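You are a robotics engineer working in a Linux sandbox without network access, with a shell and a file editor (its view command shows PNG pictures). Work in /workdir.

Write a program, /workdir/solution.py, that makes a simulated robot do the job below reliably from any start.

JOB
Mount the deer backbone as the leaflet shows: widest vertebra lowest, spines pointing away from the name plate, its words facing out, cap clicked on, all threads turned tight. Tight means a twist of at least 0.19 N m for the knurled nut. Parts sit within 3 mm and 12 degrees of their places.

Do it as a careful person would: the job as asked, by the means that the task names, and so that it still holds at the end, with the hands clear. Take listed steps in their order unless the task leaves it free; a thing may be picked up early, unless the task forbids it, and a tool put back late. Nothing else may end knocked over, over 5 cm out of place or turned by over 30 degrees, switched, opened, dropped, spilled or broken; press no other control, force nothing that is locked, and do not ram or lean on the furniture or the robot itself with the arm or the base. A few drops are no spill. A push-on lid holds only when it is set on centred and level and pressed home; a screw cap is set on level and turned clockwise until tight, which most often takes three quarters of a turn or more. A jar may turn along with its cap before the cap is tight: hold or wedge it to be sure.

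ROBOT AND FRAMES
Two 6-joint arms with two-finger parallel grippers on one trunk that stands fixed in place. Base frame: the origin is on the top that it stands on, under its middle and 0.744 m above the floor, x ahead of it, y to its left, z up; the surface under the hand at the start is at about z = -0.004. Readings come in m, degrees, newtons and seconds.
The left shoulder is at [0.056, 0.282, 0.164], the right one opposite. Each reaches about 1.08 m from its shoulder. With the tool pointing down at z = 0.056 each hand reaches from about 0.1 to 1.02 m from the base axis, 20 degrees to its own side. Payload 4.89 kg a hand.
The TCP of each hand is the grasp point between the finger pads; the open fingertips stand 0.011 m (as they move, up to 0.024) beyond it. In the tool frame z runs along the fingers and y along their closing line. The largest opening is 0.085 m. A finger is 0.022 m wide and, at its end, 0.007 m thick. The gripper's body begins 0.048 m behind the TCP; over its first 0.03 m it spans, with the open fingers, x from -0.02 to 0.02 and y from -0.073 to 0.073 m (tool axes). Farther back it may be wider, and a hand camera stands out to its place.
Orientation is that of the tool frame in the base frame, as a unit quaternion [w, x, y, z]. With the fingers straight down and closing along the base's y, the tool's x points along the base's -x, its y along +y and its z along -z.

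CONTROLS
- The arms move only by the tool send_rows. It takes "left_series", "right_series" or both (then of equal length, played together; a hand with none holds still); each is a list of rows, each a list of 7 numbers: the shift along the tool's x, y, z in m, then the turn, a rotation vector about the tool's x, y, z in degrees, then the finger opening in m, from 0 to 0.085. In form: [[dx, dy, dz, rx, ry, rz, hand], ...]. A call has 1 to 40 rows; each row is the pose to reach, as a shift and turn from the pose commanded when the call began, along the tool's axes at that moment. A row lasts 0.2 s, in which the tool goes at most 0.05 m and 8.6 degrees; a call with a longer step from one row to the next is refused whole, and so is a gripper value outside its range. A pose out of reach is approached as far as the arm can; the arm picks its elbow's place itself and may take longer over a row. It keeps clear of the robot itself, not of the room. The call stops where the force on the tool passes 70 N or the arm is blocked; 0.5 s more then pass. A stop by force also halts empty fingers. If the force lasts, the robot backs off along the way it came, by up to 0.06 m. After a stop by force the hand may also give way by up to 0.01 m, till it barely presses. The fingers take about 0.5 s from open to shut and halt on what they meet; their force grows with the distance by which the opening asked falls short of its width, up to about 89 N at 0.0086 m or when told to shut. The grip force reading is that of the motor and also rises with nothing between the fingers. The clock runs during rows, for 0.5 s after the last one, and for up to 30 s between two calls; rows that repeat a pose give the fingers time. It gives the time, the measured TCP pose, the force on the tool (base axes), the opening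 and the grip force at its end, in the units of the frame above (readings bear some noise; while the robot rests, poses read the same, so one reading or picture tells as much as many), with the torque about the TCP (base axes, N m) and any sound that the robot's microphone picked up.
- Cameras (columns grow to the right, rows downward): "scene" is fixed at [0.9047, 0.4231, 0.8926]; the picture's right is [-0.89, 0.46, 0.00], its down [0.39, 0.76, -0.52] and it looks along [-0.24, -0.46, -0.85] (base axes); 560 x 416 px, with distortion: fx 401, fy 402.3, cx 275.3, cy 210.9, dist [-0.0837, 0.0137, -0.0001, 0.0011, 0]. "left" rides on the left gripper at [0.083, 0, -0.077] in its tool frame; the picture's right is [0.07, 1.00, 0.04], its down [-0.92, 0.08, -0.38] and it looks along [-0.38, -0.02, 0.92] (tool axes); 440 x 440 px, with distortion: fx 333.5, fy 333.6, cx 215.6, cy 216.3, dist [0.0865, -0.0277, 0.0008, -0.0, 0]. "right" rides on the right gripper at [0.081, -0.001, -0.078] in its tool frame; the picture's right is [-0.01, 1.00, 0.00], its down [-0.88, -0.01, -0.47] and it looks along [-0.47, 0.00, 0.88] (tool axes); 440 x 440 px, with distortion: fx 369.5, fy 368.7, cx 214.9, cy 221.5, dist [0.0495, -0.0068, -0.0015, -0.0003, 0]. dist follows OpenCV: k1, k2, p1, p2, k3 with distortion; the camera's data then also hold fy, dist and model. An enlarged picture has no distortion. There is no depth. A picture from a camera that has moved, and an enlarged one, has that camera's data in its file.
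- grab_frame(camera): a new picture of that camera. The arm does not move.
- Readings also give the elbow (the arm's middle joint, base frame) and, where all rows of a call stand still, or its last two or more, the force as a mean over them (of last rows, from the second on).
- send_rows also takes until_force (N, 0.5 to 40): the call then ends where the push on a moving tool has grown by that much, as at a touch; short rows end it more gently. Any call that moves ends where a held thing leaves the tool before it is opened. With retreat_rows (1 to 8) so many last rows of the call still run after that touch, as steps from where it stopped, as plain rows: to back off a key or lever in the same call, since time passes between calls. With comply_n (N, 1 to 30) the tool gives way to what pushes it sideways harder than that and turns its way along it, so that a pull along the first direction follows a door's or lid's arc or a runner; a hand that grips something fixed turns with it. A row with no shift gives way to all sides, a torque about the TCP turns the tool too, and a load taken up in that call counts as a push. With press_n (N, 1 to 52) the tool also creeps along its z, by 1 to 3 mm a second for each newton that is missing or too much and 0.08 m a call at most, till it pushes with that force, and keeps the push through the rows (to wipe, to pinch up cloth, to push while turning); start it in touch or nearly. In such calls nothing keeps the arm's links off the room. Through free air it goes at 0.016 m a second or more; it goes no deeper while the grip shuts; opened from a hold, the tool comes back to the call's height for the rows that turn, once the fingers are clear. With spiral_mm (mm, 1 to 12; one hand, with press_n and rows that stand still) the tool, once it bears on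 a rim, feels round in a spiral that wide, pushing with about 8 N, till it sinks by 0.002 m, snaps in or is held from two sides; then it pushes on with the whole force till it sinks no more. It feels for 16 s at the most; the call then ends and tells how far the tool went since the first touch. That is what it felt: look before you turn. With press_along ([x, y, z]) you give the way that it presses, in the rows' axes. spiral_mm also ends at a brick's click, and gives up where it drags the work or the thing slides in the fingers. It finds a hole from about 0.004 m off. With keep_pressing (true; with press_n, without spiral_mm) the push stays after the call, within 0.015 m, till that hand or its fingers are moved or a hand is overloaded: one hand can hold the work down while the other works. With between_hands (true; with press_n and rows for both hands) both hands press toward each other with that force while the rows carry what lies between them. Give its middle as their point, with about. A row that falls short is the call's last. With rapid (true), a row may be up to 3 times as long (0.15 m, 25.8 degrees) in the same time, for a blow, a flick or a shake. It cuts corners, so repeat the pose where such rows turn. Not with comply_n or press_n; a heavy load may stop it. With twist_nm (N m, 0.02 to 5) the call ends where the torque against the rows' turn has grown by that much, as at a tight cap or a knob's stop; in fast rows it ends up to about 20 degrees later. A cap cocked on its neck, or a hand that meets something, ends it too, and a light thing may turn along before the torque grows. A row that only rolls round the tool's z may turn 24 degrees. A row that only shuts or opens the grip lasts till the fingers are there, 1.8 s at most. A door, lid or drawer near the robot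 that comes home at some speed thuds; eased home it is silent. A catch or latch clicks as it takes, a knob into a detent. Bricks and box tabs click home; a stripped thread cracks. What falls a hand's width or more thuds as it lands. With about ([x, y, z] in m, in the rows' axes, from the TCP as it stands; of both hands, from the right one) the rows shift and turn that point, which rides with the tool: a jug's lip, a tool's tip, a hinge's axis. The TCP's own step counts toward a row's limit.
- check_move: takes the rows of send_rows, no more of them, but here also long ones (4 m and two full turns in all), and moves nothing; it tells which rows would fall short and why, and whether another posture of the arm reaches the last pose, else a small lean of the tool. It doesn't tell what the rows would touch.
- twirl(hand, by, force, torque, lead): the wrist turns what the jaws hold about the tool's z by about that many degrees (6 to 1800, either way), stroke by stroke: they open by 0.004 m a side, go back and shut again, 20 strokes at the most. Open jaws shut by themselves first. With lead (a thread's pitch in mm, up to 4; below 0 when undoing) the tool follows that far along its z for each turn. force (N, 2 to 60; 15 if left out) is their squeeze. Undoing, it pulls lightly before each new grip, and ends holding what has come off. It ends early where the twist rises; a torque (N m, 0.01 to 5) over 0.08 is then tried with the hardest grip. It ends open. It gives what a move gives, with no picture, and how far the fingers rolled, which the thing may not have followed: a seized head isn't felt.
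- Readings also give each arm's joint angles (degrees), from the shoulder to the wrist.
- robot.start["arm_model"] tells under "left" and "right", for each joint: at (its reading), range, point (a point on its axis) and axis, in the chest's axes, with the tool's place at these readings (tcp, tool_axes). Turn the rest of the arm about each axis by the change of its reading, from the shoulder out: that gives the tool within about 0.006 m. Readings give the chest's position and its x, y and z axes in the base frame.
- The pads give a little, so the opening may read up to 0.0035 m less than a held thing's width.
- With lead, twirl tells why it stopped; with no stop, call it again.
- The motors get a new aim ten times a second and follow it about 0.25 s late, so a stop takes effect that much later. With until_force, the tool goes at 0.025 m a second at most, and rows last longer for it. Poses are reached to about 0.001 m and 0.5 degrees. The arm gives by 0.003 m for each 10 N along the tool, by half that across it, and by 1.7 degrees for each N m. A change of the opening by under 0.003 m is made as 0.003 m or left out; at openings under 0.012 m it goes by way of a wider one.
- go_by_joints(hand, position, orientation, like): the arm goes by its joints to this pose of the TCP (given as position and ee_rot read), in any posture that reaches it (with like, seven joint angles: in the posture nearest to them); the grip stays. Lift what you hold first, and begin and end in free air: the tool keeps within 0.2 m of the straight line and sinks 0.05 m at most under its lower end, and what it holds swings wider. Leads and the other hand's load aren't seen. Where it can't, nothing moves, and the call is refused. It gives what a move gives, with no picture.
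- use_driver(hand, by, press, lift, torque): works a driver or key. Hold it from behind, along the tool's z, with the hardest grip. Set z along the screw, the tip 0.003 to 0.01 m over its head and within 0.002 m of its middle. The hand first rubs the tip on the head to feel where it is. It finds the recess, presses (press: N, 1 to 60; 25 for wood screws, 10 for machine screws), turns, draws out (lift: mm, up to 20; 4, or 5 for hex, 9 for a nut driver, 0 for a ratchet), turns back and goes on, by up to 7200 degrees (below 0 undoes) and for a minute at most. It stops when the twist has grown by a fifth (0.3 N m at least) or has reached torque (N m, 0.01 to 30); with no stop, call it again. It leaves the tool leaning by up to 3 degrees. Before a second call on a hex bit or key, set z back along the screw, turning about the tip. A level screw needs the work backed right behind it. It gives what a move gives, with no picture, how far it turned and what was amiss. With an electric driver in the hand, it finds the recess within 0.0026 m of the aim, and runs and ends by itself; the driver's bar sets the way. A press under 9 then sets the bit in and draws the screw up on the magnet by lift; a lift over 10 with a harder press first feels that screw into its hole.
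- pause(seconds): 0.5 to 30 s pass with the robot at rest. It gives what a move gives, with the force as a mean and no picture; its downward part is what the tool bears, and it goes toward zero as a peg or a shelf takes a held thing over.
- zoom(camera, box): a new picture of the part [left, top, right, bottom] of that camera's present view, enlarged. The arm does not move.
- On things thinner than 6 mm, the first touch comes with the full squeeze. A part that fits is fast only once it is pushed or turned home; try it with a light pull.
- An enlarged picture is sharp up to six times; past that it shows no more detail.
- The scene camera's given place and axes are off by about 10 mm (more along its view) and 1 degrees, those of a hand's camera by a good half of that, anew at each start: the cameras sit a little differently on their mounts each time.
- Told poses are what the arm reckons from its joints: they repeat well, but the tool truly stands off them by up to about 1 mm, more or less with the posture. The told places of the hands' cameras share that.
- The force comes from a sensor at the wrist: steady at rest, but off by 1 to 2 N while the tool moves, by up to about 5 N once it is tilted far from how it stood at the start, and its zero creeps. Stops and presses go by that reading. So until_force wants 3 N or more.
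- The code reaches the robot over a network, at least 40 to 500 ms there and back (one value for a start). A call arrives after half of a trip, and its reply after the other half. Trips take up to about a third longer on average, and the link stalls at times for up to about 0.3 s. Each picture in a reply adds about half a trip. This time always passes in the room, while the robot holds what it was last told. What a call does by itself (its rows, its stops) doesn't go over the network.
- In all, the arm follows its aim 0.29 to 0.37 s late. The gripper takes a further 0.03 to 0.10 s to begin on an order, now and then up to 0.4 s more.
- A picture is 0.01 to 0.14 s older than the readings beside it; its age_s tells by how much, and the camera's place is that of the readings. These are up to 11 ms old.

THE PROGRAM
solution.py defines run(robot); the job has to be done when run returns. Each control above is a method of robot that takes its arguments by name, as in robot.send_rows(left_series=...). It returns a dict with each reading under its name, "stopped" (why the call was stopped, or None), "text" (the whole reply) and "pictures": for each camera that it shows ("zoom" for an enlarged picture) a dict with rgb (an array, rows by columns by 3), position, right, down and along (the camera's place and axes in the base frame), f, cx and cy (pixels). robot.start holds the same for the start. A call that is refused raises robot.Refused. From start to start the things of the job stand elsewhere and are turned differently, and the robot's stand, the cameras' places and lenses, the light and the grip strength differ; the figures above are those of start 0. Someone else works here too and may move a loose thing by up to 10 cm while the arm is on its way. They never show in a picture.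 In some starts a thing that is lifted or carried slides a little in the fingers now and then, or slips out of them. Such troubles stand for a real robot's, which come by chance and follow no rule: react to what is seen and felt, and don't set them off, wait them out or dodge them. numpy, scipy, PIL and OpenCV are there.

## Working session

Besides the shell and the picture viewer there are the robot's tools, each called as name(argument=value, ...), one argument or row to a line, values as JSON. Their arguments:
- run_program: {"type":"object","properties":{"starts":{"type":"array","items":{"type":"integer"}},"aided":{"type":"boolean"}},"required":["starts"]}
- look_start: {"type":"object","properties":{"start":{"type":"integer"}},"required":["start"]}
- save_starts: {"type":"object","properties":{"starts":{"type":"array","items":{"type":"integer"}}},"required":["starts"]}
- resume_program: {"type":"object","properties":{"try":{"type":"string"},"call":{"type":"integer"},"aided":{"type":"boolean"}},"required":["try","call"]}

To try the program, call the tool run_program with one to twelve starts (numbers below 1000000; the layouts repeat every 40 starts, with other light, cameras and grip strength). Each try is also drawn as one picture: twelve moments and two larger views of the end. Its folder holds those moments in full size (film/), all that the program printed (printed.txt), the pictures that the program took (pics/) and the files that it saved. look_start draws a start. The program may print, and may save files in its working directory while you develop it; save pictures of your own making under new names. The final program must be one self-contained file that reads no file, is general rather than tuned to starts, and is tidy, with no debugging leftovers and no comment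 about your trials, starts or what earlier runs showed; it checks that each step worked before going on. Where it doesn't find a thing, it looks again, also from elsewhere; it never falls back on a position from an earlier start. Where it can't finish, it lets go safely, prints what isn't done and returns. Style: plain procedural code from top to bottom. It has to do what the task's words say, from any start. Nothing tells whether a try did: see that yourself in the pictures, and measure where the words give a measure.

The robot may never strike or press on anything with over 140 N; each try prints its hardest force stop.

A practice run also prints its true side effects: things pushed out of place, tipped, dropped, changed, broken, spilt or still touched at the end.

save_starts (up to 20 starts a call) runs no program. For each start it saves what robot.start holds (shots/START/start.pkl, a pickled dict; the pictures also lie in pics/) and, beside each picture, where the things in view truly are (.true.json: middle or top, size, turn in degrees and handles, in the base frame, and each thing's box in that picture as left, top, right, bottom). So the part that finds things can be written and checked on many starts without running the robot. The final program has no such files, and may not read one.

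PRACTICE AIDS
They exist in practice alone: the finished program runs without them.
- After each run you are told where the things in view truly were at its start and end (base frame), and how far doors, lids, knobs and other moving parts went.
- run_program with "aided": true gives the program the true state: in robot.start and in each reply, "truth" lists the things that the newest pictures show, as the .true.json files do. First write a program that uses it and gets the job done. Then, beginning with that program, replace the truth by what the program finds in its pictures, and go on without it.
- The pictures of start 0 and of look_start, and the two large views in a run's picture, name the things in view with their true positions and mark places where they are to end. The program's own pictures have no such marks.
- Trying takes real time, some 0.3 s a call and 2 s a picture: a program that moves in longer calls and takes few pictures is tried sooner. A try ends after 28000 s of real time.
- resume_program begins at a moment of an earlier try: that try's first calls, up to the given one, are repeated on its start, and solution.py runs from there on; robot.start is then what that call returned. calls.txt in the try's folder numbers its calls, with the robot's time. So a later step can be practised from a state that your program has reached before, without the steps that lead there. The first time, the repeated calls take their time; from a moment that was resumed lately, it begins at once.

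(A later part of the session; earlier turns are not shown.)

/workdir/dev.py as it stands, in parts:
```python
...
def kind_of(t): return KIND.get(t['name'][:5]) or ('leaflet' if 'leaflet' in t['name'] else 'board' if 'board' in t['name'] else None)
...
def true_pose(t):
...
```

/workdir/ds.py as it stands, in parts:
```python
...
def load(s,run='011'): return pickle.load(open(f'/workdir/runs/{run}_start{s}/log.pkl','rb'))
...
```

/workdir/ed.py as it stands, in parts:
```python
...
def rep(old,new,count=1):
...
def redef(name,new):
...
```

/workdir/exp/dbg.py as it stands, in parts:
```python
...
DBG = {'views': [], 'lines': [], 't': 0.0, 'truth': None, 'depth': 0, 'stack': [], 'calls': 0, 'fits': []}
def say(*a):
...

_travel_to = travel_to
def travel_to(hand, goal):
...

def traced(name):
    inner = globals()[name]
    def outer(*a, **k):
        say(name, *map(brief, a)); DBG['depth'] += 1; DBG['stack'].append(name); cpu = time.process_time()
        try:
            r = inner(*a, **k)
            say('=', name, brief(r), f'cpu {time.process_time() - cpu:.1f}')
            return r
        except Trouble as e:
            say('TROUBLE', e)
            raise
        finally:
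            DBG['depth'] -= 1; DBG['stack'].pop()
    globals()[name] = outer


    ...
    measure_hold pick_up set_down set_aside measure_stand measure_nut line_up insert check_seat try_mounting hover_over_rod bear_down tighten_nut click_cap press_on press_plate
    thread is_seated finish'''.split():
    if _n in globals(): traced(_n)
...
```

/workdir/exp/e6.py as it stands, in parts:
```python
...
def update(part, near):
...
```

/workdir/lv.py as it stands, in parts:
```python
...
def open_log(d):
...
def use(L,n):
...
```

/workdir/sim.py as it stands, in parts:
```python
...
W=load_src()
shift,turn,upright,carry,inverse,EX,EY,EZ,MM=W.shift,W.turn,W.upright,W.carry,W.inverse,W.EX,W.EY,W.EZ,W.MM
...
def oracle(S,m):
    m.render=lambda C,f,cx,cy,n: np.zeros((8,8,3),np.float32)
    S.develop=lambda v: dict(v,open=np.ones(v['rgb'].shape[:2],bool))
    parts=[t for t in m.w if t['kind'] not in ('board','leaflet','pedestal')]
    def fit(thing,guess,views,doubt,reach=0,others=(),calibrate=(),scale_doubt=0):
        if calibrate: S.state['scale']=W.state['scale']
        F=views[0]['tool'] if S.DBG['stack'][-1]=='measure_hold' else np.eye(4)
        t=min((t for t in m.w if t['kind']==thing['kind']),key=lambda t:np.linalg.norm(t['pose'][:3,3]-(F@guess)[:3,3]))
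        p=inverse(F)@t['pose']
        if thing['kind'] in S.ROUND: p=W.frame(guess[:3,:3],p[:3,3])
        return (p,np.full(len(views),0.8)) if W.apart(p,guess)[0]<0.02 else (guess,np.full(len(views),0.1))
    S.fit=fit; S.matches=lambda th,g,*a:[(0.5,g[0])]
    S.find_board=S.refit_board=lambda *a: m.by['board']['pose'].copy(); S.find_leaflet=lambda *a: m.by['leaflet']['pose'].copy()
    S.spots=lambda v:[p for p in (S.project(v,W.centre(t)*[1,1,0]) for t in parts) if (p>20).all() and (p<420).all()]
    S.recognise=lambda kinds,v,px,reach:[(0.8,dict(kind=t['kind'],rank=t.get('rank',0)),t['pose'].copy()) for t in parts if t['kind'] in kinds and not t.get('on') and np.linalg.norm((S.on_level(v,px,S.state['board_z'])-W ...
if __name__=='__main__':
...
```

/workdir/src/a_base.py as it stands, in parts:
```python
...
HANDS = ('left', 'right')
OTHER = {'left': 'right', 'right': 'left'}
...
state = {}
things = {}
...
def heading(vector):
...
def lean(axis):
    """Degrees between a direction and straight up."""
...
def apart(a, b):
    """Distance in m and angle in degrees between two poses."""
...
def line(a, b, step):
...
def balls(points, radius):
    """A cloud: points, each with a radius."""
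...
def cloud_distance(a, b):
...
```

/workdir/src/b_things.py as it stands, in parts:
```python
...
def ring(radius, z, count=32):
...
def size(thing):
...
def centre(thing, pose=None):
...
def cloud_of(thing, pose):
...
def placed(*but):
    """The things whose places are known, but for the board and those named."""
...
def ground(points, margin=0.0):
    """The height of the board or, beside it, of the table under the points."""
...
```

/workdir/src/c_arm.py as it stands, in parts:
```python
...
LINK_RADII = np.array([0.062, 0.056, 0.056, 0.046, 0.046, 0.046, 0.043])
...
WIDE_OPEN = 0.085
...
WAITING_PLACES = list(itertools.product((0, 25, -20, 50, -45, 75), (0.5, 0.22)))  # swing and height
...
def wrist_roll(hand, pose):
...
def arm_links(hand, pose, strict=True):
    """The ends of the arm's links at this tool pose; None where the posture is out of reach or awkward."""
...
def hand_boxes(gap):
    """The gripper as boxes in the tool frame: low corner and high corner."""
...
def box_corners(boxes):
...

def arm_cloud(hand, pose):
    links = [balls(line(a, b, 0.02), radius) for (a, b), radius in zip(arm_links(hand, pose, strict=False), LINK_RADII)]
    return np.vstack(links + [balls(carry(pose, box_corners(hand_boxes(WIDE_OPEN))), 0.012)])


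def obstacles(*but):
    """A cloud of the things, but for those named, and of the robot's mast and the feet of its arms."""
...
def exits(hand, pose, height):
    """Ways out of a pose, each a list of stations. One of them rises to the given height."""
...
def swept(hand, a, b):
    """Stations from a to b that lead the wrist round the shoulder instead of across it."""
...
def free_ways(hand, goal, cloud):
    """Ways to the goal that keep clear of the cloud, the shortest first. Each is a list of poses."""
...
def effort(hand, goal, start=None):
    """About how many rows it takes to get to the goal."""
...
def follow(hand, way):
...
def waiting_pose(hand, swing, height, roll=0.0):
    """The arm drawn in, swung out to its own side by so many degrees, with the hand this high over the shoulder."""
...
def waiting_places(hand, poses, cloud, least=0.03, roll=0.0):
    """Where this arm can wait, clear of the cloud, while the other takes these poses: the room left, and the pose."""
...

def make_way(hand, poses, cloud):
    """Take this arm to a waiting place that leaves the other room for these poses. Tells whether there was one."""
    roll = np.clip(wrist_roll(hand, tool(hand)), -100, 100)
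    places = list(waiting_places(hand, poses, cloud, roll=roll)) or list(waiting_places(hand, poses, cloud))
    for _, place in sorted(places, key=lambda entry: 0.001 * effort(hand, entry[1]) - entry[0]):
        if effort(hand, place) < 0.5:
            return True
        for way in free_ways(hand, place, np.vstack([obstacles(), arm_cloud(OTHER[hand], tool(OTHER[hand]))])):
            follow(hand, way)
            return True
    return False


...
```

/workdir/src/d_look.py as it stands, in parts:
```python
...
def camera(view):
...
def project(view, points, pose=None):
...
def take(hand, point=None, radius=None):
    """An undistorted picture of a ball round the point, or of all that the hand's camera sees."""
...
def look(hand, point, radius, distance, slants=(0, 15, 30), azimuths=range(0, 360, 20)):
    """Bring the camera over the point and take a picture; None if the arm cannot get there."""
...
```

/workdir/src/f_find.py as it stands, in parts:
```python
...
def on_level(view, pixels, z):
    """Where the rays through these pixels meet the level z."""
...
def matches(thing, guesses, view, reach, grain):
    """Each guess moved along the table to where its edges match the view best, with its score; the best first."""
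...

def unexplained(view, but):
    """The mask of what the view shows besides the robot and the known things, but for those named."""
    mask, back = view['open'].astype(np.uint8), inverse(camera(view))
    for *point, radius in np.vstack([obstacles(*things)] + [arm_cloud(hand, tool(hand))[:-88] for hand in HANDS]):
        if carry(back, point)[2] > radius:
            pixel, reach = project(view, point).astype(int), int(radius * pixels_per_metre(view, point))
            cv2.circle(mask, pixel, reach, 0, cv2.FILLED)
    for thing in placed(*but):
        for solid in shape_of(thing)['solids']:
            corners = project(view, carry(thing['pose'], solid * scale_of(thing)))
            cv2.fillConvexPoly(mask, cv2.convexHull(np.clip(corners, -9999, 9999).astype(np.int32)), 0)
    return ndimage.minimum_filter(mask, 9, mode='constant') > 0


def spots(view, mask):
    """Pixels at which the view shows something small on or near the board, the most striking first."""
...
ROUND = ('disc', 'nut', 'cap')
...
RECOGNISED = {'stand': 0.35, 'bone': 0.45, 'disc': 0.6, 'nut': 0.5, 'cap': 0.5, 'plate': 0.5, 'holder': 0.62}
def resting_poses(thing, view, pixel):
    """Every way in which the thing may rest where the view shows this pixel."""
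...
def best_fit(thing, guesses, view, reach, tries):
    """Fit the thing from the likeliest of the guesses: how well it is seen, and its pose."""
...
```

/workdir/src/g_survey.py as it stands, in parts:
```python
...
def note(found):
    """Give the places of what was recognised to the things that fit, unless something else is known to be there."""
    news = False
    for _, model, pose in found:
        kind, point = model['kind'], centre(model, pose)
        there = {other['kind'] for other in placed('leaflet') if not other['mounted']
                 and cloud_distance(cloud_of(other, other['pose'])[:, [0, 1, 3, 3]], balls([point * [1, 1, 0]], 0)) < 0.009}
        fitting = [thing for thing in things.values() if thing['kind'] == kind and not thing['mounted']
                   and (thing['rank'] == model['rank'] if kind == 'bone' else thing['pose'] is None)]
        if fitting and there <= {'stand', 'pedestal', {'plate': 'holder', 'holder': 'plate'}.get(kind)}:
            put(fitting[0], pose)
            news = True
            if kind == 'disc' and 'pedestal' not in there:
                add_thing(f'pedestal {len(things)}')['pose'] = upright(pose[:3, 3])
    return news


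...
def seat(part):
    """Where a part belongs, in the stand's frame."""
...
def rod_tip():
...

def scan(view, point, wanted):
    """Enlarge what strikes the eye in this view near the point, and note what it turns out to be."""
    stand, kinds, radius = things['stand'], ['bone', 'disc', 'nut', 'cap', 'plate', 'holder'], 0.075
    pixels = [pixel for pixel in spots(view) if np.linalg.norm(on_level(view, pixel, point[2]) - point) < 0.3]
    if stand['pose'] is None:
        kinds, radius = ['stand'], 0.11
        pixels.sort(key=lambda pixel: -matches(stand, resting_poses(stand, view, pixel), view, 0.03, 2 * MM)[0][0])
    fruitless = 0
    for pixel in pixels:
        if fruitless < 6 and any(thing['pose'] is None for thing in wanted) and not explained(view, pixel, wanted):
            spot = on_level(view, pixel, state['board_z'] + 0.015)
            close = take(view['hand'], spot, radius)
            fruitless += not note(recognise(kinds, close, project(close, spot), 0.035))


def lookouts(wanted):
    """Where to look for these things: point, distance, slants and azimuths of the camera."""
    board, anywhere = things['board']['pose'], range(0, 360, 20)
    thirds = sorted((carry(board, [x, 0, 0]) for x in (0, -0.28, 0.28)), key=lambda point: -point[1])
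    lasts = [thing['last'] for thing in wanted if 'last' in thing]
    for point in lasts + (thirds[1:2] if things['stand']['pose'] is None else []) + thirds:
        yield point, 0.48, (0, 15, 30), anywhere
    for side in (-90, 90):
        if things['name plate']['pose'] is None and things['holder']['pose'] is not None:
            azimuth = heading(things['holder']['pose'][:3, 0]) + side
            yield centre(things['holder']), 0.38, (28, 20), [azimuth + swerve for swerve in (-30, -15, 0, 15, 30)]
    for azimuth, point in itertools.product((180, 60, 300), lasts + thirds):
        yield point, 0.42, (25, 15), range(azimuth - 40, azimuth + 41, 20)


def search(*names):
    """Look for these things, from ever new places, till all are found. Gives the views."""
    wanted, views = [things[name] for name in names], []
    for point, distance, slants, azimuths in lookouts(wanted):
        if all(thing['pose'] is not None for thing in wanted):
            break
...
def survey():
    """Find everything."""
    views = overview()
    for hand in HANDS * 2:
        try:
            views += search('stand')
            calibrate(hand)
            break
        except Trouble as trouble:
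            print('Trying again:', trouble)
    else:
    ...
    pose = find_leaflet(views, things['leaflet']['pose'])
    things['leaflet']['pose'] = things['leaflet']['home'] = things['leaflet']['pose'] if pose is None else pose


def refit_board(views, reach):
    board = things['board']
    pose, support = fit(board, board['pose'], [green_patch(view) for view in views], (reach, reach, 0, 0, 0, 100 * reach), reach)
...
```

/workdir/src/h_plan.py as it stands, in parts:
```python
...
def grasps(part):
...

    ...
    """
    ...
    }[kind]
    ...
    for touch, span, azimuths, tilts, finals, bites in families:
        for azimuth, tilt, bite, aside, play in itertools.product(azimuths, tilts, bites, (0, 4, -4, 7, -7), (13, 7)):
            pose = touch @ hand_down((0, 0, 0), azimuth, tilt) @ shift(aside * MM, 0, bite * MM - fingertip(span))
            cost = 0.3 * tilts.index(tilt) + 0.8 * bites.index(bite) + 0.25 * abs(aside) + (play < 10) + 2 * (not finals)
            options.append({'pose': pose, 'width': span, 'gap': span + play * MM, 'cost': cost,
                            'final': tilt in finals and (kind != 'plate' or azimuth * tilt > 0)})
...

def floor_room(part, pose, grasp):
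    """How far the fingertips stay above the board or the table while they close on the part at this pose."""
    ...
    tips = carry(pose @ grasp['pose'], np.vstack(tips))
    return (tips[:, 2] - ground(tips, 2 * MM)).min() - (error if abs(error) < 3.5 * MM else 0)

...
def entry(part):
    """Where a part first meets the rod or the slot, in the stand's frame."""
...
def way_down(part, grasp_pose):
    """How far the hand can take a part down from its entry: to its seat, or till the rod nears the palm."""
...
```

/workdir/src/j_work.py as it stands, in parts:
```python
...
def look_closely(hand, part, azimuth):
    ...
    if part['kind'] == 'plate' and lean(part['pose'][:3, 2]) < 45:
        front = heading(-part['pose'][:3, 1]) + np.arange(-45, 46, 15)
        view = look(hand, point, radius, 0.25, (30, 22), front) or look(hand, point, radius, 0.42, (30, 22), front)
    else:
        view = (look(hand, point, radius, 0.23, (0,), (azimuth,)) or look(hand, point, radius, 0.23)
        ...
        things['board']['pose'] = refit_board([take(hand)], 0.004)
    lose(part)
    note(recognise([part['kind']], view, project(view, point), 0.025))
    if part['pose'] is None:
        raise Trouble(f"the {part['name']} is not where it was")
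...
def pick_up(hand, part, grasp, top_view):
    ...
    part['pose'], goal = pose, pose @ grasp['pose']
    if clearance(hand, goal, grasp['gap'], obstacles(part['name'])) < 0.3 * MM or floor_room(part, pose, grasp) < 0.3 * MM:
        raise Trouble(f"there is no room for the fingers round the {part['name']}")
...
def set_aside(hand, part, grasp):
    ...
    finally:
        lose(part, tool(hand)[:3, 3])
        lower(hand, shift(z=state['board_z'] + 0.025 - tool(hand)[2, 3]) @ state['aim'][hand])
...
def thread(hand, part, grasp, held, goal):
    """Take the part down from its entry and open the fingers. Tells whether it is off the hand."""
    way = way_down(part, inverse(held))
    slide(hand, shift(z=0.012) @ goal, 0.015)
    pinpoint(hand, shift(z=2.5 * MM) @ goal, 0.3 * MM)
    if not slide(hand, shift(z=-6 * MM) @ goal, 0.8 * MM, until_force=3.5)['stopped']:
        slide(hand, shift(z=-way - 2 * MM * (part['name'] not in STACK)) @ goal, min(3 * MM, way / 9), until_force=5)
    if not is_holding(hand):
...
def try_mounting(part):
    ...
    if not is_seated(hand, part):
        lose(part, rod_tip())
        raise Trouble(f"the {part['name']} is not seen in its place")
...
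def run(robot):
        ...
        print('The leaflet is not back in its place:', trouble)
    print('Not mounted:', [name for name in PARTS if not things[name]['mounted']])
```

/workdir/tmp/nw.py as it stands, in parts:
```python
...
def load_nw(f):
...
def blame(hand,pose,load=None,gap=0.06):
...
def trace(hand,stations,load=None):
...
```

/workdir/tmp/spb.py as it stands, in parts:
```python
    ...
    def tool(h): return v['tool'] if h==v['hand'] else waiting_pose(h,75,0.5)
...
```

View /workdir/runs/017_start41/film.png

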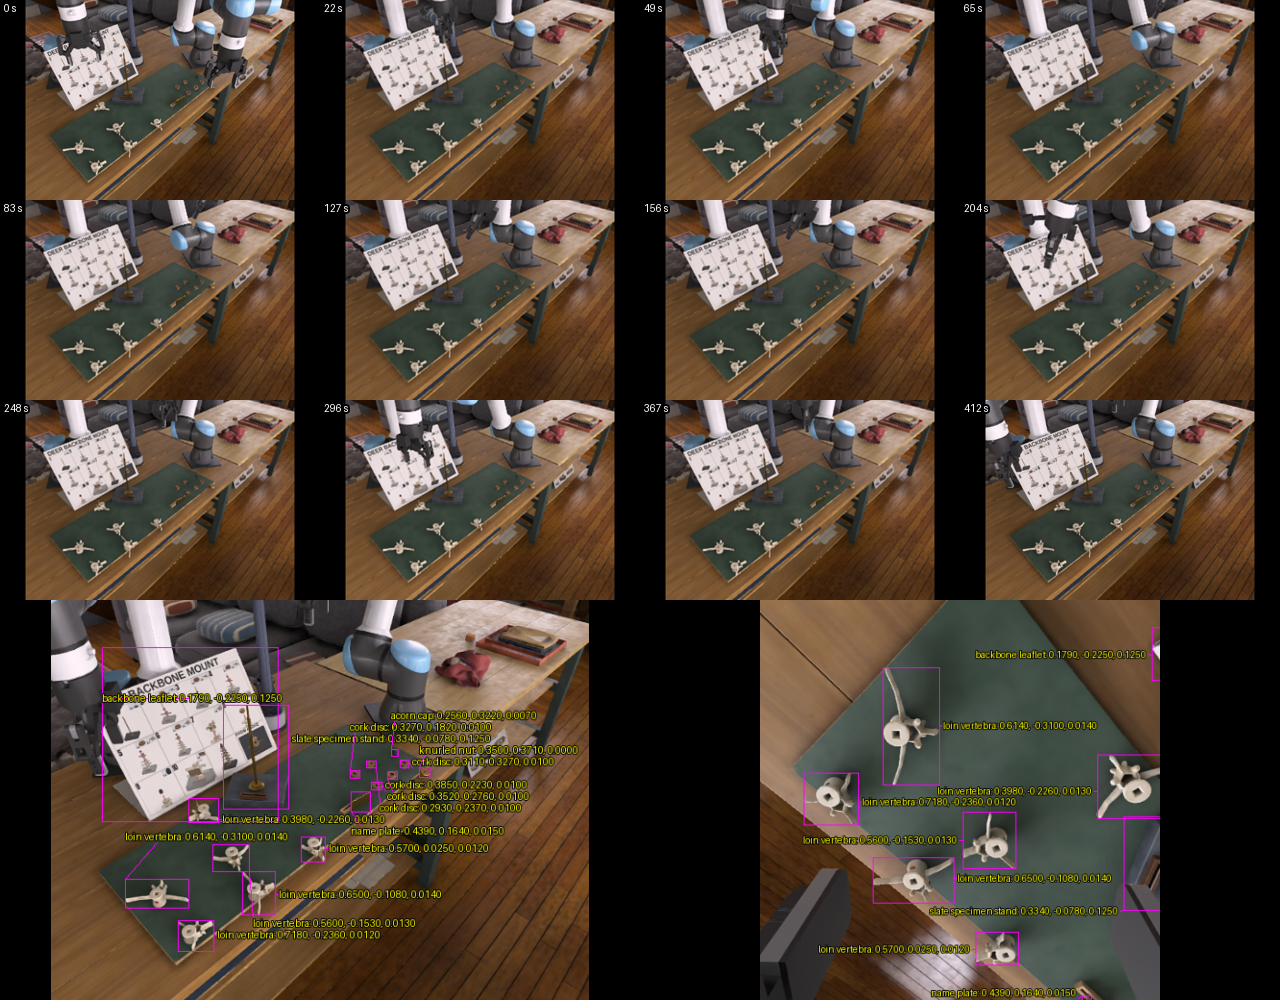

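```bash
cd /workdir && export OMP_NUM_THREADS=1 && python - <<'E'
from ed import *
# spots / scan
rep('''    links = [balls(line(a, b, 0.02), radius) for (a, b), radius in zip(arm_links(hand, pose, strict=False), LINK_RADII)]
    return np.vstack(links + [balls(carry(pose, box_corners(hand_boxes(WIDE_OPEN))), 0.012)])''',
'''    return np.vstack([link_cloud(hand, pose), balls(carry(pose, box_corners(hand_boxes(WIDE_OPEN))), 0.012)])''')
rep('''def arm_cloud(hand, pose):''','''def link_cloud(hand, pose):
    return np.vstack([balls(line(a, b, 0.02), radius) for (a, b), radius in zip(arm_links(hand, pose, False), LINK_RADII)])


def arm_cloud(hand, pose):''')
rep("[arm_cloud(hand, tool(hand))[:-88] for hand in HANDS]","[link_cloud(hand, tool(hand)) for hand in HANDS]")
redef('explained','')
redef('scan','''
def scan(view, point, wanted):
    """Enlarge what strikes the eye in this view near the point, and note what it turns out to be."""
    stand, bearers = things['stand'], [{'plate': 'holder', 'disc': 'pedestal'}.get(thing['kind']) for thing in wanted]
    tried, fruitless = [], 0
    while fruitless < 6 and any(thing['pose'] is None for thing in wanted):
        pixels = spots(view, unexplained(view, [thing['name'] for thing in placed() if thing['kind'] in bearers]))
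        fresh = [spot for spot in on_level(view, pixels, state['board_z'] + 0.015)
                 if np.linalg.norm(spot - point) < 0.3 and all(np.linalg.norm(spot - other) > 0.012 for other in tried)]
        if not fresh:
            break
        kinds, radius, spot = ['bone', 'disc', 'nut', 'cap', 'plate', 'holder'], 0.075, fresh[0]
        if stand['pose'] is None:
            kinds, radius, spot = ['stand'], 0.11, max(fresh[:30], key=lambda spot: matches(
                stand, resting_poses(stand, view, project(view, spot)), view, 0.03, 2 * MM)[0][0])
        close = take(view['hand'], spot, radius)
        fruitless += not note(recognise(kinds, close, project(close, spot)))
        tried.append(spot)
''')
redef('recognise','''
def recognise(kinds, view, pixel):
    """What the view may show near this pixel. For each guess: how well it is seen, its kind and rank, its pose."""
    found = []
    for kind in kinds:
        model = {'kind': kind, 'rank': 3}
        reach = min(0.04, max(size(model)) / 2 + 0.009)
        score, pose = best_fit(model, resting_poses(model, view, pixel), view, reach, 8 if kind in ('plate', 'cap') else 3)
        found.append((score, model, pose))
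        if kind == 'bone' and score > 0.2:
            top = pose @ shift(z=size(model)[2])
            leans = [np.eye(4)] + [turn(axis, 9) for axis in ring(1, 0, 8)]
            for rank in range(6):
                bone = {'kind': kind, 'rank': rank}
                score, pose = best_fit(bone, [top @ tipped @ shift(z=-size(bone)[2]) for tipped in leans], view, 0.004, 2)
                found.append((score, bone, pose))
    return found
''')
rep('''    news = False
    for _, model, pose in found:
''','''    news, found = False, [entry for entry in found if entry[0] > RECOGNISED[entry[1]['kind']]]
    for _, model, pose in sorted(found, key=lambda entry: 0.15 * (entry[1]['kind'] in ROUND) - entry[0]):
''')
rep('''        front = heading(-part['pose'][:3, 1]) + np.arange(-45, 46, 15)
        view = look(hand, point, radius, 0.25, (30, 22), front) or look(hand, point, radius, 0.42, (30, 22), front)
''','''        front = heading(-part['pose'][:3, 1]) + np.array([0, -15, 15, -30, 30, -45, 45])
        view = (look(hand, point, radius, 0.25, (30,), front[:3]) or look(hand, point, radius, 0.25, (30, 22), front)
                or look(hand, point, radius, 0.42, (30, 22), front))
''')
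rep('''    lose(part)
    note(recognise([part['kind']], view, project(view, point), 0.025))
''','''    score, pose = best_fit(part, [part['pose']], view, 0.008, 1)
    lose(part)
    note([(score, part, pose)] + recognise([part['kind']], view, project(view, point)))
''')
redef('lose','''
def lose(thing, last=None):
    """Forget where a thing is, but for its last pose, which tells where to look first."""
    if last is not None or thing['pose'] is not None:
        thing['last'] = thing['pose'] if last is None else last
    for other in things.values():
        if other is thing or other['mounted'] and thing['kind'] == 'stand':
            other['pose'] = None
''')
rep("lose(part, tool(hand)[:3, 3])","lose(part, tool(hand) @ inverse(grasp['pose']))",2)
rep("lose(part, rod_tip())","lose(part, things['stand']['pose'] @ seat(part))")
redef('lookouts','''
def lookouts(wanted):
    """Where to look for these things: point, distance, slants and azimuths of the camera.

    The name plate stands on its edge, so it is known only from the side of its words.
    """
    board, plate, holder = things['board']['pose'], things['name plate'], things['holder']
    thirds = sorted((carry(board, [x, 0, 0]) for x in (0, -0.28, 0.28)), key=lambda point: -point[1])
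    lasts = [np.r_[thing['last'][:2, 3], state['board_z']] for thing in wanted if 'last' in thing]
    swerves = np.arange(-30, 31, 15)
    if plate['pose'] is None and 'last' in plate:
        yield lasts[-1], 0.38, (28, 20), heading(-plate['last'][:3, 1]) + swerves
    for point in lasts + (thirds[1:2] if things['stand']['pose'] is None else []) + thirds:
        yield point, 0.48, (0, 15, 30), range(0, 360, 20)
    for side in (-90, 90):
        if plate['pose'] is None and holder['pose'] is not None:
            yield centre(holder), 0.38, (28, 20), heading(holder['pose'][:3, 0]) + side + swerves
    for point, azimuth in itertools.product(lasts + thirds, (180, 90, 270, 0)):
        yield point, 0.42, (28, 18), azimuth + swerves
''')
rep("    if plate['pose'] is None and 'last' in plate:\n","    if wanted[-1] is plate and 'last' in plate:\n")
rep("def floor_room(part, pose, grasp):","def floor_room(part, pose, grasp, margin=2.5 * MM):")
rep("ground(tips, 2 * MM)","ground(tips, margin)")
rep("floor_room(part, pose, grasp) < 0.3 * MM","floor_room(part, pose, grasp, MM) < 0.3 * MM")
rep("aside, play in itertools","aside, slack in itertools"); rep("(play < 10)","(slack < 10)"); rep("span + play * MM","span + slack * MM")
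rep("0.25 * abs(aside)","0.25 * abs(aside) + 3 * (kind == 'bone' and abs(aside) > 5)")
rep("0.8 * MM, until_force=3.5)['stopped']:","0.8 * MM, until_force=push)['stopped']:")
rep("min(3 * MM, way / 9), until_force=5)","min(3 * MM, way / 9), until_force=6)")
rep('''    way = way_down(part, inverse(held))
''','''    way, push = way_down(part, inverse(held)), {'plate': 10, 'nut': 6, 'cap': 6}.get(part['kind'], 3.5)
''')
redef('make_way','''
def withdraw(hand, places):
    """Take the arm, past the other, to the first of these places that it can reach. Tells whether there was one."""
    for place in places:
        if effort(hand, place) < 0.5:
            return True
        for way in free_ways(hand, place, np.vstack([obstacles(), arm_cloud(OTHER[hand], tool(OTHER[hand]))])):
            follow(hand, way)
            return True
    return False


def make_way(hand, poses, cloud):
    """Take this arm to a waiting place that leaves the other room for these poses. Tells whether there was one."""
    roll = np.clip(wrist_roll(hand, tool(hand)), -100, 100)
    places = list(waiting_places(hand, poses, cloud, roll=roll)) or list(waiting_places(hand, poses, cloud))
    return withdraw(hand, [place for _, place in sorted(places, key=lambda entry: 0.001 * effort(hand, entry[1]) - entry[0])])


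def stand_back():
    """Take both arms up and away from everything, the lower one first."""
    for hand in sorted(HANDS, key=lambda hand: tool(hand)[2, 3]) * 2:
        cloud = np.vstack([arm_cloud(OTHER[hand], tool(OTHER[hand]))] + [cloud_of(thing, thing['pose']) for thing in placed()])
        places = [waiting_pose(hand, swing, height) for swing, height in WAITING_PLACES]
        rooms = [min(0.05, cloud_distance(arm_cloud(hand, place), cloud)) for place in places]
        withdraw(hand, [places[number] for number in np.argsort(np.negative(rooms), kind='stable') if rooms[number] > 0.015])
''')
rep('''    things['leaflet']['pose'] = things['leaflet']['home'] = things['leaflet']['pose'] if pose is None else pose
''','''    things['leaflet']['pose'] = things['leaflet']['home'] = things['leaflet']['pose'] if pose is None else pose
    discs = [thing for thing in placed() if thing['kind'] == 'disc']
    for disc, pose in zip(discs, sorted((disc['pose'] for disc in discs), key=lambda pose: apart(pose, things['stand']['pose'])[0])):
        disc['pose'] = pose
''')
rep('"""Find everything."""','"""Find everything. The discs next to the stand are to be used first, while the stack is still low."""')
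rep('''    print('Not mounted:\'''','''    stand_back()
    print('Not mounted:\'''')
E
cat sim.py all.sh; cat tmp/why.py tmp/nw.py; python - <<'E'
exec(open('/workdir/lv.py').read().split("if __name__")[0])
for s in (46,49,50,54,55,59,0,2):
    L=open_log(f'017_{s}' if s>39 else f'016_{s}'); use(L,len(L['views'])-1)
    T=[t for v in L['views'] for t in v['truth'] or []]
    lf=[t for t in T if kind_of(t)=='leaflet']; b=things['board']['pose'].copy()
    print(s,len(lf),b[:3,3].round(3),round(heading(b[:3,0]),1))
    pickle.dump((b,true_pose(lf[0]) if lf else things['leaflet']['home']),open(f'tmp/bl{s%40}.pkl','wb'))
E
```

```text
"""Offline stand-in: renders the nominal shapes, with crude grasping. Catches logic errors only."""
import sys,glob,time,pickle,os,types
import numpy as np, cv2
import mock
from scipy.spatial import ConvexHull
def load_src(extra=()):
    m=types.ModuleType('sol')
    for f in sorted(glob.glob('/workdir/src/*.py'))+list(extra): exec(compile(open(f).read(),f,'exec'),m.__dict__)
    return m
W=load_src()
shift,turn,upright,carry,inverse,EX,EY,EZ,MM=W.shift,W.turn,W.upright,W.carry,W.inverse,W.EX,W.EY,W.EZ,W.MM
KIND={'slate':'stand','loin ':'bone','cork ':'disc','name ':'plate','knurl':'nut','acorn':'cap'}
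COL=dict(stand=(70,72,85),bone=(215,205,175),disc=(160,110,70),nut=(170,140,50),cap=(35,35,38),plate=(150,110,40),holder=(120,80,50),pedestal=(90,70,50),leaflet=(250,250,245),board=(60,95,80))
HULLS={}
def hulls(t):
    key=(t['kind'],t['rank'] if t['kind']=='bone' else None)
    if key not in HULLS:
        s,m=W.KINDS[t['kind']][0](*([t['rank']] if t['kind']=='bone' else []))
        HULLS[key]=([ConvexHull(x*MM) for x in s],m)
    return HULLS[key]
class Sim(mock.Mock):
    def __init__(self,s,seed=0,events=()):
        super().__init__(s); self.rng=rng=np.random.default_rng(s+100*seed); T=self.truth; self.events=list(events)
        st=[t for t in T if 'slate' in t['name']][0]; W.state.update(scale=st['size'][2]/0.2513,board_z=st['foot_top_z'][0]); z=W.state['board_z']
        self.w=w=[]
        for t in T:
            k=KIND.get(t['name'][:5])
            if not k: continue
            th=dict(kind=k,name=k,rank=int(round((126.3-1000*t['size'][0]/W.state['scale'])/14.6)),on=False); c=np.array(t['centre'])
            if k=='stand': th['pose']=upright([c[0],c[1],z],t['yaw'])
            elif k=='cap': th['pose']=upright(c,t['yaw'])@turn(EX,-90)@shift(*-W.middle(th))
            else: th['pose']=upright(c,t['yaw'])@shift(*-W.middle(th))
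            w.append(th)
            if k=='disc': w.append(dict(kind='pedestal',pose=th['pose'].copy()))
            if k=='plate': w.append(dict(kind='holder',pose=upright([c[0],c[1],z],t['yaw'])))
        b=[t for t in T if 'board' in t['name']]; l=[t for t in T if 'leaflet' in t['name']]
        if l: L=upright([*l[0]['centre'][:2],z-0.009],l[0]['yaw'])@shift(y=-0.0965)
        if b: B=upright([*b[0]['centre'][:2],z],b[0]['yaw'])
        if not b and not l:
            P=np.array([t['pose'][:2,3] for t in w],np.float32); (x,y),(a,c),yaw=cv2.minAreaRect(P); yaw=(yaw if a>c else yaw+90)%180; B=upright([x,y,z],yaw)
        if not l: L=B@shift(-0.02,0.205,-0.009)
        elif not b: B=L@shift(0.03,-0.2,0.009)
        if s==0: L=upright([0.224,-0.165,z-0.009],105)@shift(y=-0.0965)
        if os.path.exists(f'/workdir/tmp/bl{s}.pkl'):
            B,L=pickle.load(open(f'/workdir/tmp/bl{s}.pkl','rb')); B[2,3]=z; L[2,3]=z-0.009
        w+=[dict(kind='board',pose=B),dict(kind='leaflet',pose=L)]
        self.by={t['kind']:t for t in w}; self.home=L.copy()
        self.err={h:shift(*rng.normal(0,0.004,3))@turn(rng.normal(0,0.45,3),1) for h in self.T}
        self.held={h:None for h in self.T}; self.stack=30.5*MM*W.state['scale']; self.turned=0; self.clicked=False; self.heard=None; self.F={h:0 for h in self.T}; self.Q={h:0 for h in self.T}
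        self.log=[]
    def reply(self,stopped=None):
        r=super().reply(); r['stopped']=stopped
        for h in self.T: r[h+'_wrist_force']=[0,0,self.F[h]]; r[h+'_ft_torque']=[0,0,self.Q[h]]
        if self.heard: r['heard']=self.heard; self.heard=None
        return r
    def send_rows(self,left_series=None,right_series=None,**kw):
        h='left' if left_series else 'right'; rows=left_series or right_series; g0=self.gap[h]; T0=self.T[h].copy(); stopped=None; k=W.state['scale']
        super().send_rows(left_series,right_series); g=self.gap[h]; T=self.T[h]; stand=self.by['stand']['pose']
        if 'until_force' in kw: self.t+=max(0,np.linalg.norm(T[:3,3]-T0[:3,3])/0.025-0.2*len(rows))
        self.log.append((h,[T0@shift(*r[:3])@turn(r[3:6],1) for r in rows],g,self.held[h] and self.held[h][0]))
        if self.held[h] is None and g<g0-0.002:
            for t in self.w:
                if t['kind'] in ('stand','board','holder','pedestal'): continue
                p=carry(inverse(T)@t['pose'],np.vstack([W.shape_of(t)['cloud'],*W.shape_of(t)['solids']])*W.scale_of(t)); m=(abs(p[:,0])<(0.02 if t['kind']=='leaflet' else 0.011))&(p[:,2]<W.fingertip(g))&(p[:,2]>-0.015)&(abs(p[:,1])<g0/2)
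                if m.any() and np.ptp(p[m,1])+0.001>g:
                    t['pose']=T@shift(y=-(p[m,1].max()+p[m,1].min())/2)@inverse(T)@t['pose'] if not t.get('on') else t['pose']
                    self.held[h]=(t,inverse(T)@t['pose'],np.ptp(p[m,1])); break
        self.F[h]=0; self.Q[h]=0
        if self.held[h]:
            t,rel,wd=self.held[h]
            if t.get('on') and t['kind']=='nut':
                if g<wd:
                    d=rows[-1][5]; room=2900-self.turned
                    if 'twist_nm' in kw and d>room+12: self.T[h]=T0@turn(EZ,room+12); d=room+12; stopped='twist'
                    self.turned+=d; self.Q[h]=0.008*max(0,self.turned-2900); t['pose']=stand@shift(z=self.stack+0.006*max(0,1-self.turned/2900))
                    self.F[h]=max(0,(t['pose'][2,3]-(T@rel)[2,3])*8000) if self.turned>=2900 else 0
            elif not t.get('on'): t['pose']=T@rel
            if g<wd+0.001:
                self.gap[h]=max(g,wd-0.002)
                if not t.get('on') and t['kind']!='leaflet':
                    low=W.cloud_of(t,t['pose'])[:,2].min()-W.state['board_z']; loc=inverse(stand)@t['pose']
                    if t['kind']=='plate' and np.hypot(loc[0,3],loc[1,3]-W.SLOT_Y*k)<0.002: low=loc[2,3]-W.SLOT_FLOOR*k
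                    if t['kind']=='cap' and np.hypot(*loc[:2,3])<0.002: low=loc[2,3]-(W.ROD_TOP-0.007)*k
                    if 'until_force' in kw and low<0: self.T[h]=shift(z=-low)@T; t['pose']=self.T[h]@rel; stopped='touch'
                    for e in list(self.events):
                        if e[0]=='slip' and e[1]==t['kind'] and t['pose'][2,3]>0.1:
                            self.events.remove(e); self.release(t); self.held[h]=None; self.gap[h]=g; stopped='the thing left the tool'
            else: self.held[h]=None; self.release(t)
        else:
            cap=self.by['cap']
            if cap['on'] and g<0.003 and np.linalg.norm(T[:2,3]-cap['pose'][:2,3])<0.01:
                pen=cap['pose'][2,3]+W.size(cap)[2]-(T[2,3]-W.fingertip(0))
                if 'until_force' in kw and pen>0.001: self.T[h]=shift(z=pen-0.001)@T; pen=0.001; stopped='touch'
                self.F[h]=max(0,pen*5000)
                if self.F[h]>30 and not self.clicked: self.clicked=True; self.heard='snap'
            for e in list(self.events):
                t=self.by[e[1]]
                if e[0]=='move' and np.linalg.norm(T[:3,3]-t['pose'][:3,3])<0.1:
                    self.events.remove(e); t['pose']=shift(*e[2])@t['pose']
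        return self.reply(stopped)
    def release(self,t):
        if t.get('on'): return
        stand=self.by['stand']['pose']; loc=inverse(stand)@t['pose']; k=W.state['scale']
        if t['kind']=='leaflet': t['pose']=upright([*t['pose'][:2,3],self.home[2,3]],W.heading(t['pose'][:3,0])); print('  SIM leaflet at',np.round(W.apart(t['pose'],self.home),3))
        elif t['kind']=='plate' and np.hypot(loc[0,3],loc[1,3]-W.SLOT_Y*k)<0.004 or np.hypot(*loc[:2,3])<0.004:
            os.environ.get('OR') or print('  SIM mounted',t['kind'],t['rank'] if t['kind']=='bone' else '',(loc[:3,3]*1000).round(1),W.turn_vector(loc).round(1),'t',round(self.t)); t['on']=True
            if t['kind'] in ('bone','disc'): t['pose']=stand@shift(z=self.stack); self.stack+=W.size(t)[2]
            if t['kind']=='nut': t['pose']=stand@shift(z=self.stack+0.006)
        else:
            low=W.cloud_of(t,t['pose'])[:,2].min()-W.state['board_z']; t['pose']=shift(z=-low)@t['pose']; print('  SIM released',t['kind'],'from',round(low,4))
    def zoom(self,camera,box=None):
        self.pics+=1; self.t+=0.4; p=dict(self.start['pictures'][camera]); n=p['rgb'].shape[0]
        if box is None: box=[0,0,n,n]; key=camera
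        else: key='zoom'
        if min(box)<0 or max(box)>n: raise self.Refused(f'box {box}')
        m=n/(box[2]-box[0]); C=self.T[camera]@self.mount[camera]
        p.update(right=C[:3,0],down=C[:3,1],along=C[:3,2],position=C[:3,3],f=p['f']*m,cx=(p['cx']+.5-box[0])*m-.5,cy=(p['cy']+.5-box[1])*m-.5)
        im=self.render(C@self.err[camera],2*p['f'],2*p['cx']+.5,2*p['cy']+.5,2*n)
        im=cv2.GaussianBlur(cv2.resize(im,(n,n),interpolation=cv2.INTER_AREA),(0,0),0.8)
        p['rgb']=np.clip(im+self.rng.normal(0,2,im.shape),0,255).astype(np.uint8)
        return dict(pictures={key:p},stopped=None)
    def render(self,C,f,cx,cy,n):
        im=np.empty((n,n,3),np.float32); im[:]=(150,110,50); Z=np.full((n,n),9,np.float32); B=inverse(C); light=B[:3,:3]@W.unit(np.array([0.4,0.3,1]))
        u=((np.arange(n)-cx)/f).astype(np.float32); v=((np.arange(n)-cy)/f).astype(np.float32)
        def paint(polys,planes,cols):
            clipped=[]
            for P in polys:
                if P[:,2].min()<0.02:
                    Q=[]
                    for a,b in zip(P,np.roll(P,-1,0)):
                        if a[2]>=0.02: Q.append(a)
                        if (a[2]>=0.02)!=(b[2]>=0.02): Q.append(a+(b-a)*(0.02-a[2])/(b[2]-a[2]))
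                    P=np.array(Q).reshape(-1,3)
                clipped.append(P[:,:2]/P[:,2:]*f+[cx,cy])
            if not clipped: return
            A=np.vstack(clipped)
            if not len(A): return
            x0,y0=np.clip(A.min(0),0,n).astype(int); x1,y1=np.clip(A.max(0)+2,0,n).astype(int)
            if x1<=x0 or y1<=y0: return
            I=np.zeros((y1-y0,x1-x0),np.int32)
            for i,P in enumerate(clipped):
                if len(P): cv2.fillConvexPoly(I,np.round((P-[x0,y0])*16).astype(np.int32),i+1,cv2.LINE_8,4)
            r,c=np.nonzero(I); e=planes[I[r,c]-1]; i=I[r,c]-1; r+=y0; c+=x0
            z=-e[:,3]/np.minimum(e[:,0]*u[c]+e[:,1]*v[r]+e[:,2],-1e-6); ok=z<Z[r,c]
            Z[r[ok],c[ok]]=z[ok]; im[r[ok],c[ok]]=cols[i[ok]]
        for t in self.w:
            M=B@t['pose']; k=W.scale_of(t); H,marks=hulls(t); c=carry(M,W.middle(t)); R=np.linalg.norm(W.size(t))/2
            if c[2]>R and (np.abs(c[:2]/c[2]*f+[cx,cy]-n/2)>n/2+1.5*f*R/(c[2]-R)).any(): continue
            for j,h in enumerate(H):
                N=h.equations[:,:3]@M[:3,:3].T; d=h.equations[:,3]*k-N@M[:3,3]; fr=d>1e-5; P=carry(M,h.points*k)
                col=np.array((170,130,50) if t['kind']=='stand' and j else COL[t['kind']])
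                paint(P[h.simplices[fr]],np.c_[N,d][fr],col*(0.5+0.5*np.clip(N[fr]@light,0,1))[:,None])
            for j,(loop,nor,dep) in enumerate(marks+([(np.array([[-a,-1.5,z0],[a,-1.5,z0],[a,-1.5,z1],[-a,-1.5,z1]]),-EY,0.01) for a,z0,z1 in ((11.4,21,26),(18,12.2,16.6))] if t['kind']=='plate' else [])):
                N=M[:3,:3]@nor; P=carry(M,loop*MM*k); d=-N@(P[0]+N*(dep*k+0.1+0.1*(dep>0))*MM)
                col=np.array(COL[t['kind']])*(0.25 if dep else 1.4 if t['kind'] in ('plate','cap') else 0.65)
                if d>0: paint([P],np.array([[*N,d]]),col[None])
        return im
def oracle(S,m):
    m.render=lambda C,f,cx,cy,n: np.zeros((8,8,3),np.float32)
    S.develop=lambda v: dict(v,open=np.ones(v['rgb'].shape[:2],bool))
    parts=[t for t in m.w if t['kind'] not in ('board','leaflet','pedestal')]
    def fit(thing,guess,views,doubt,reach=0,others=(),calibrate=(),scale_doubt=0):
        if calibrate: S.state['scale']=W.state['scale']
        F=views[0]['tool'] if S.DBG['stack'][-1]=='measure_hold' else np.eye(4)
        t=min((t for t in m.w if t['kind']==thing['kind']),key=lambda t:np.linalg.norm(t['pose'][:3,3]-(F@guess)[:3,3]))
        p=inverse(F)@t['pose']
        if thing['kind'] in S.ROUND: p=W.frame(guess[:3,:3],p[:3,3])
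        return (p,np.full(len(views),0.8)) if W.apart(p,guess)[0]<0.02 else (guess,np.full(len(views),0.1))
    S.fit=fit; S.matches=lambda th,g,*a:[(0.5,g[0])]
    S.find_board=S.refit_board=lambda *a: m.by['board']['pose'].copy(); S.find_leaflet=lambda *a: m.by['leaflet']['pose'].copy()
    S.spots=lambda v:[p for p in (S.project(v,W.centre(t)*[1,1,0]) for t in parts) if (p>20).all() and (p<420).all()]
    S.recognise=lambda kinds,v,px,reach:[(0.8,dict(kind=t['kind'],rank=t.get('rank',0)),t['pose'].copy()) for t in parts if t['kind'] in kinds and not t.get('on') and np.linalg.norm((S.on_level(v,px,S.state['board_z'])-W.centre(t))[:2])<reach+0.01]
if __name__=='__main__':
    os.chdir('/workdir/tmp')
    ev=eval(os.environ.get('EV','()'))
    for s in map(int,sys.argv[1:]):
        S=load_src(['/workdir/exp/dbg.py']); m=Sim(s,events=ev); t=time.time(); del m.start['truth']
        if os.environ.get('OR'): oracle(S,m)
        os.makedirs(f'/workdir/tmp/s{s}',exist_ok=True); os.chdir(f'/workdir/tmp/s{s}')
        try: S.run(m)
        finally: print('START',s,'sim time',round(m.t),'calls',m.n,'pics',m.pics,'cpu',round(time.time()-t,1),'on',sum(bool(t.get('on')) for t in m.w),'leaflet',np.round(W.apart(m.by['leaflet']['pose'],m.home),3))
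#!/bin/bash
# all.sh starts... : oracle mock on two cores
cd /workdir; export OMP_NUM_THREADS=1
printf '%s\n' "$@" | xargs -P2 -I{} sh -c 'OR=${OR-1} python sim.py {} > tmp/out{}.txt 2>&1'
for s in "$@"; do grep -v '^t ' tmp/out$s.txt | grep -v 'Not mounted: \[\]' | uniq -c | cut -c1-170; done
exec(open('/workdir/lv.py').read().split("if __name__")[0])
exec(open('/workdir/tmp/lf.py').read().split('import sim')[1]); import sim, collections
def restore(r,n=-1):
    L=open_log(r); wake_up(mock.Mock(int(r.split('_')[1])%40)); v=use(L,n if n>=0 else len(L['views'])+n); return L,v
def why(part):
    cloud=obstacles(part['name'],*part['movable']); C=collections.Counter()
    for g in grasps(part):
        for h in HANDS:
            P=picking_poses(part['pose'],g)
            r='lean' if lean(-P[0][:3,2])>65 or abs(P[0][2,1])>0.4 else 'floor' if floor_room(part,part['pose'],g)<1.4*MM else 'reach' if any(arm_links(h,p) is None for p in P) else 'room' if picking_cost(h,part,part['pose'],g,cloud)>99 else 'ok'
            C[h,g['final'],r]+=1
    print(sorted(C.items()))
exec(open('/workdir/tmp/why.py').read())
def load_nw(f):
    hand,goal,st,th=pickle.load(open(f,'rb')); state.update(st); things.clear(); things.update(th); return hand,goal
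def blame(hand,pose,load=None,gap=0.06):
    if arm_links(hand,pose) is None: return 'REACH'
    o=OTHER[hand]; C={t['name']:cloud_of(t,t['pose']) for t in placed()}; C['other']=arm_cloud(o,tool(o)); C['fixed']=obstacles(*things)
    r,n=min((clearance(hand,pose,gap,c,load),n) for n,c in C.items()); return f'{n}:{r*1000:.0f}'
def trace(hand,stations,load=None):
    return ' '.join(k for k,_ in itertools.groupby(blame(hand,p,load) for a,b in itertools.pairwise(stations) for p in [a]+(between(hand,a,b,0.04,15) or [])))
46 6 [ 0.4  -0.06  0.01] 129.3
49 8 [0.53 0.04 0.  ] 96.1
50 35 [ 0.53 -0.12  0.01] 98.4
54 22 [ 0.41 -0.02  0.  ] 130.4
55 19 [ 0.53 -0.1   0.01] 88.2
59 3 [ 0.5  -0.07  0.  ] 95.9
0 370 [ 0.53 -0.07  0.01] 103.3
2 9 [ 0.5  -0.07  0.  ] 82.5
```

```bash
cd /workdir && python - <<'E'
s=open('sim.py').read()
s=s.replace("S.spots=lambda v:[p for p in (S.project(v,W.centre(t)*[1,1,0]) for t in parts) if (p>20).all() and (p<420).all()]",
"S.unexplained=lambda v,but:[t['pose'][:3,3] for t in S.placed(*but)]\n    S.spots=lambda v,known:np.array([p for p in (S.project(v,W.centre(t)*[1,1,0]) for t in parts if all(np.linalg.norm(t['pose'][:3,3]-k)>0.001 for k in known)) if (p>20).all() and (p<420).all()]).reshape(-1,2)")
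s=s.replace("lambda kinds,v,px,reach:","lambda kinds,v,px,reach=0.03:")
open('sim.py','w').write(s)
E
env -u OMP_NUM_THREADS nproc; time ./all.sh 0 14 19 9 6 10 15 2
```

```text
2
      1   SIM leaflet at [0.06 0.03]
      1 The leaflet is not back in its place: there is no free way to the leaflet
      1 START 0 sim time 772 calls 322 pics 186 cpu 38.2 on 14 leaflet [0.06 0.03]
      1 START 14 sim time 732 calls 306 pics 183 cpu 43.3 on 14 leaflet [0. 0.]
      1   SIM leaflet at [0.08 0.96]
      1   SIM released bone from 0.0
      1   SIM leaflet at [0.   0.06]
      1 START 19 sim time 824 calls 345 pics 191 cpu 51.4 on 14 leaflet [0.   0.06]
      1   SIM leaflet at [0.16 7.13]
      1   SIM released plate from 0.0
      1   SIM leaflet at [0.   0.05]
      1 START 9 sim time 840 calls 348 pics 192 cpu 41.2 on 14 leaflet [0.   0.05]
      2   SIM released bone from 0.0
      1   SIM released bone from -0.0
      1 START 6 sim time 826 calls 343 pics 195 cpu 72.5 on 14 leaflet [0. 0.]
      1   SIM leaflet at [0.08 0.01]
      1   SIM released bone from -0.0
      1   SIM leaflet at [0.   0.04]
      1 START 10 sim time 836 calls 342 pics 190 cpu 58.2 on 14 leaflet [0.   0.04]
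      1   SIM leaflet at [0.04 0.01]
      1   SIM leaflet at [0.   0.04]
      1 START 15 sim time 815 calls 337 pics 187 cpu 38.3 on 14 leaflet [0.   0.04]
      1   SIM released plate from 0.0
      1 START 2 sim time 787 calls 326 pics 188 cpu 37.8 on 14 leaflet [0. 0.]
real	3m18.050s
user	6m21.315s
sys	0m3.484s
```

```bash
cd /workdir && export OMP_NUM_THREADS=1 && python - <<'E'
s=open('exp/dbg.py').read()
a=s.index('_travel_to = travel_to'); b=s.index('def traced(name):')
s=s[:a]+'''_go = go
def go(hand, goal, *a):
    DBG['go'] = (hand, goal, *a)
    return _go(hand, goal, *a)


'''+s[b:]
s=s.replace('''            say('TROUBLE', e)
''','''            say('TROUBLE', e)
            if not hasattr(e, 'kept') and any(w in str(e) for w in ('free way', 'no hand', 'cannot get', 'no room')):
                e.kept = True
                pickle.dump((DBG.get('go'), {k: v for k, v in state.items() if k not in ('robot', 'lens')}, things), open(f"noway{DBG['calls']}.pkl", 'wb'))
''').replace("thread is_seated finish","thread is_seated finish stand_back")
open('exp/dbg.py','w').write(s)
s=open('tmp/nw.py').read()
s=s.replace("hand,goal,st,th=pickle.load(open(f,'rb')); state.update(st); things.clear(); things.update(th); return hand,goal","G,st,th=pickle.load(open(f,'rb')); state.update(st); things.clear(); things.update(th); return G")
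s+='''def br(x): return f'<{x[0,3]*1000:.0f} {x[1,3]*1000:.0f} {x[2,3]*1000:.0f} y{heading(x[:3,0]):.0f} l{lean(x[:3,2]):.0f}>'
'''
open('tmp/nw.py','w').write(s)
E
rm -f tmp/s*/noway*; ./all.sh 0; cat > tmp/t3.py <<'E'
exec(open('/workdir/tmp/nw.py').read())
hand,goal,onward,cloud,*_=load_nw(sys.argv[1]); o=OTHER[hand]; ld=state['load'][hand]
print(hand,br(tool(hand)),'roll %.0f'%wrist_roll(hand,tool(hand)),'->',br(goal),'roll %.0f'%wrist_roll(hand,goal),blame(hand,goal,ld),'other',br(tool(o)))
print('places',[(round(r,3),br(p)) for r,p in waiting_places(o,[goal,*onward],cloud)])
for way in itertools.islice(free_ways(hand,goal,obstacles()),4):
    P=list(waiting_places(o,[tool(hand),*way[::-2],*onward],cloud)); print('way',len(way),[(br(p),any(free_ways(o,p,np.vstack([obstacles(),arm_cloud(hand,tool(hand))])))) for r,p in P])
for e in exits(hand,goal,tool(hand)[2,3]): print(' in',trace(hand,[goal]+e,ld))
for r,p in waiting_places(o,[goal,*onward],cloud): print(' other',trace(o,swept(o,tool(o),p)))
E
python tmp/t3.py tmp/s0/noway*.pkl | cut -c1-260
```

```text
      1   SIM leaflet at [0.06 0.03]
      1 The leaflet is not back in its place: there is no free way to the leaflet
      1 START 0 sim time 772 calls 322 pics 186 cpu 37.3 on 14 leaflet [0.06 0.03]
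left <296 192 384 y77 l180> roll 83 -> <198 -214 299 y105 l150> roll -2 other:-68 other <388 -425 664 y145 l180>
places [(np.float64(0.046), '<177 -113 664 y-135 l180>')]
way 12 []
way 13 []
way 13 []
way 13 []
 in 
 in other:-68 other:-71 other:-73
 in other:-68 other:-70
 in other:-68 other:-70 other:-73 other:-67
 in other:-68 other:-57 other:-24 other:-9
 in other:-68 other:-32 other:5 other:43 other:83 cap:92 cap:99 cap:105
 in other:-68 other:-70 other:-34 other:3 other:43 cap:85 cap:92 cap:99 cap:105
 in other:-68 other:-65
 in other:-68 other:-65 other:-72 other:-54 other:-41
 other cap:90 cap:88 cap:86 cap:84 cap:83 cap:81 cap:79 cap:77 cap:75 cap:74 cap:72
```

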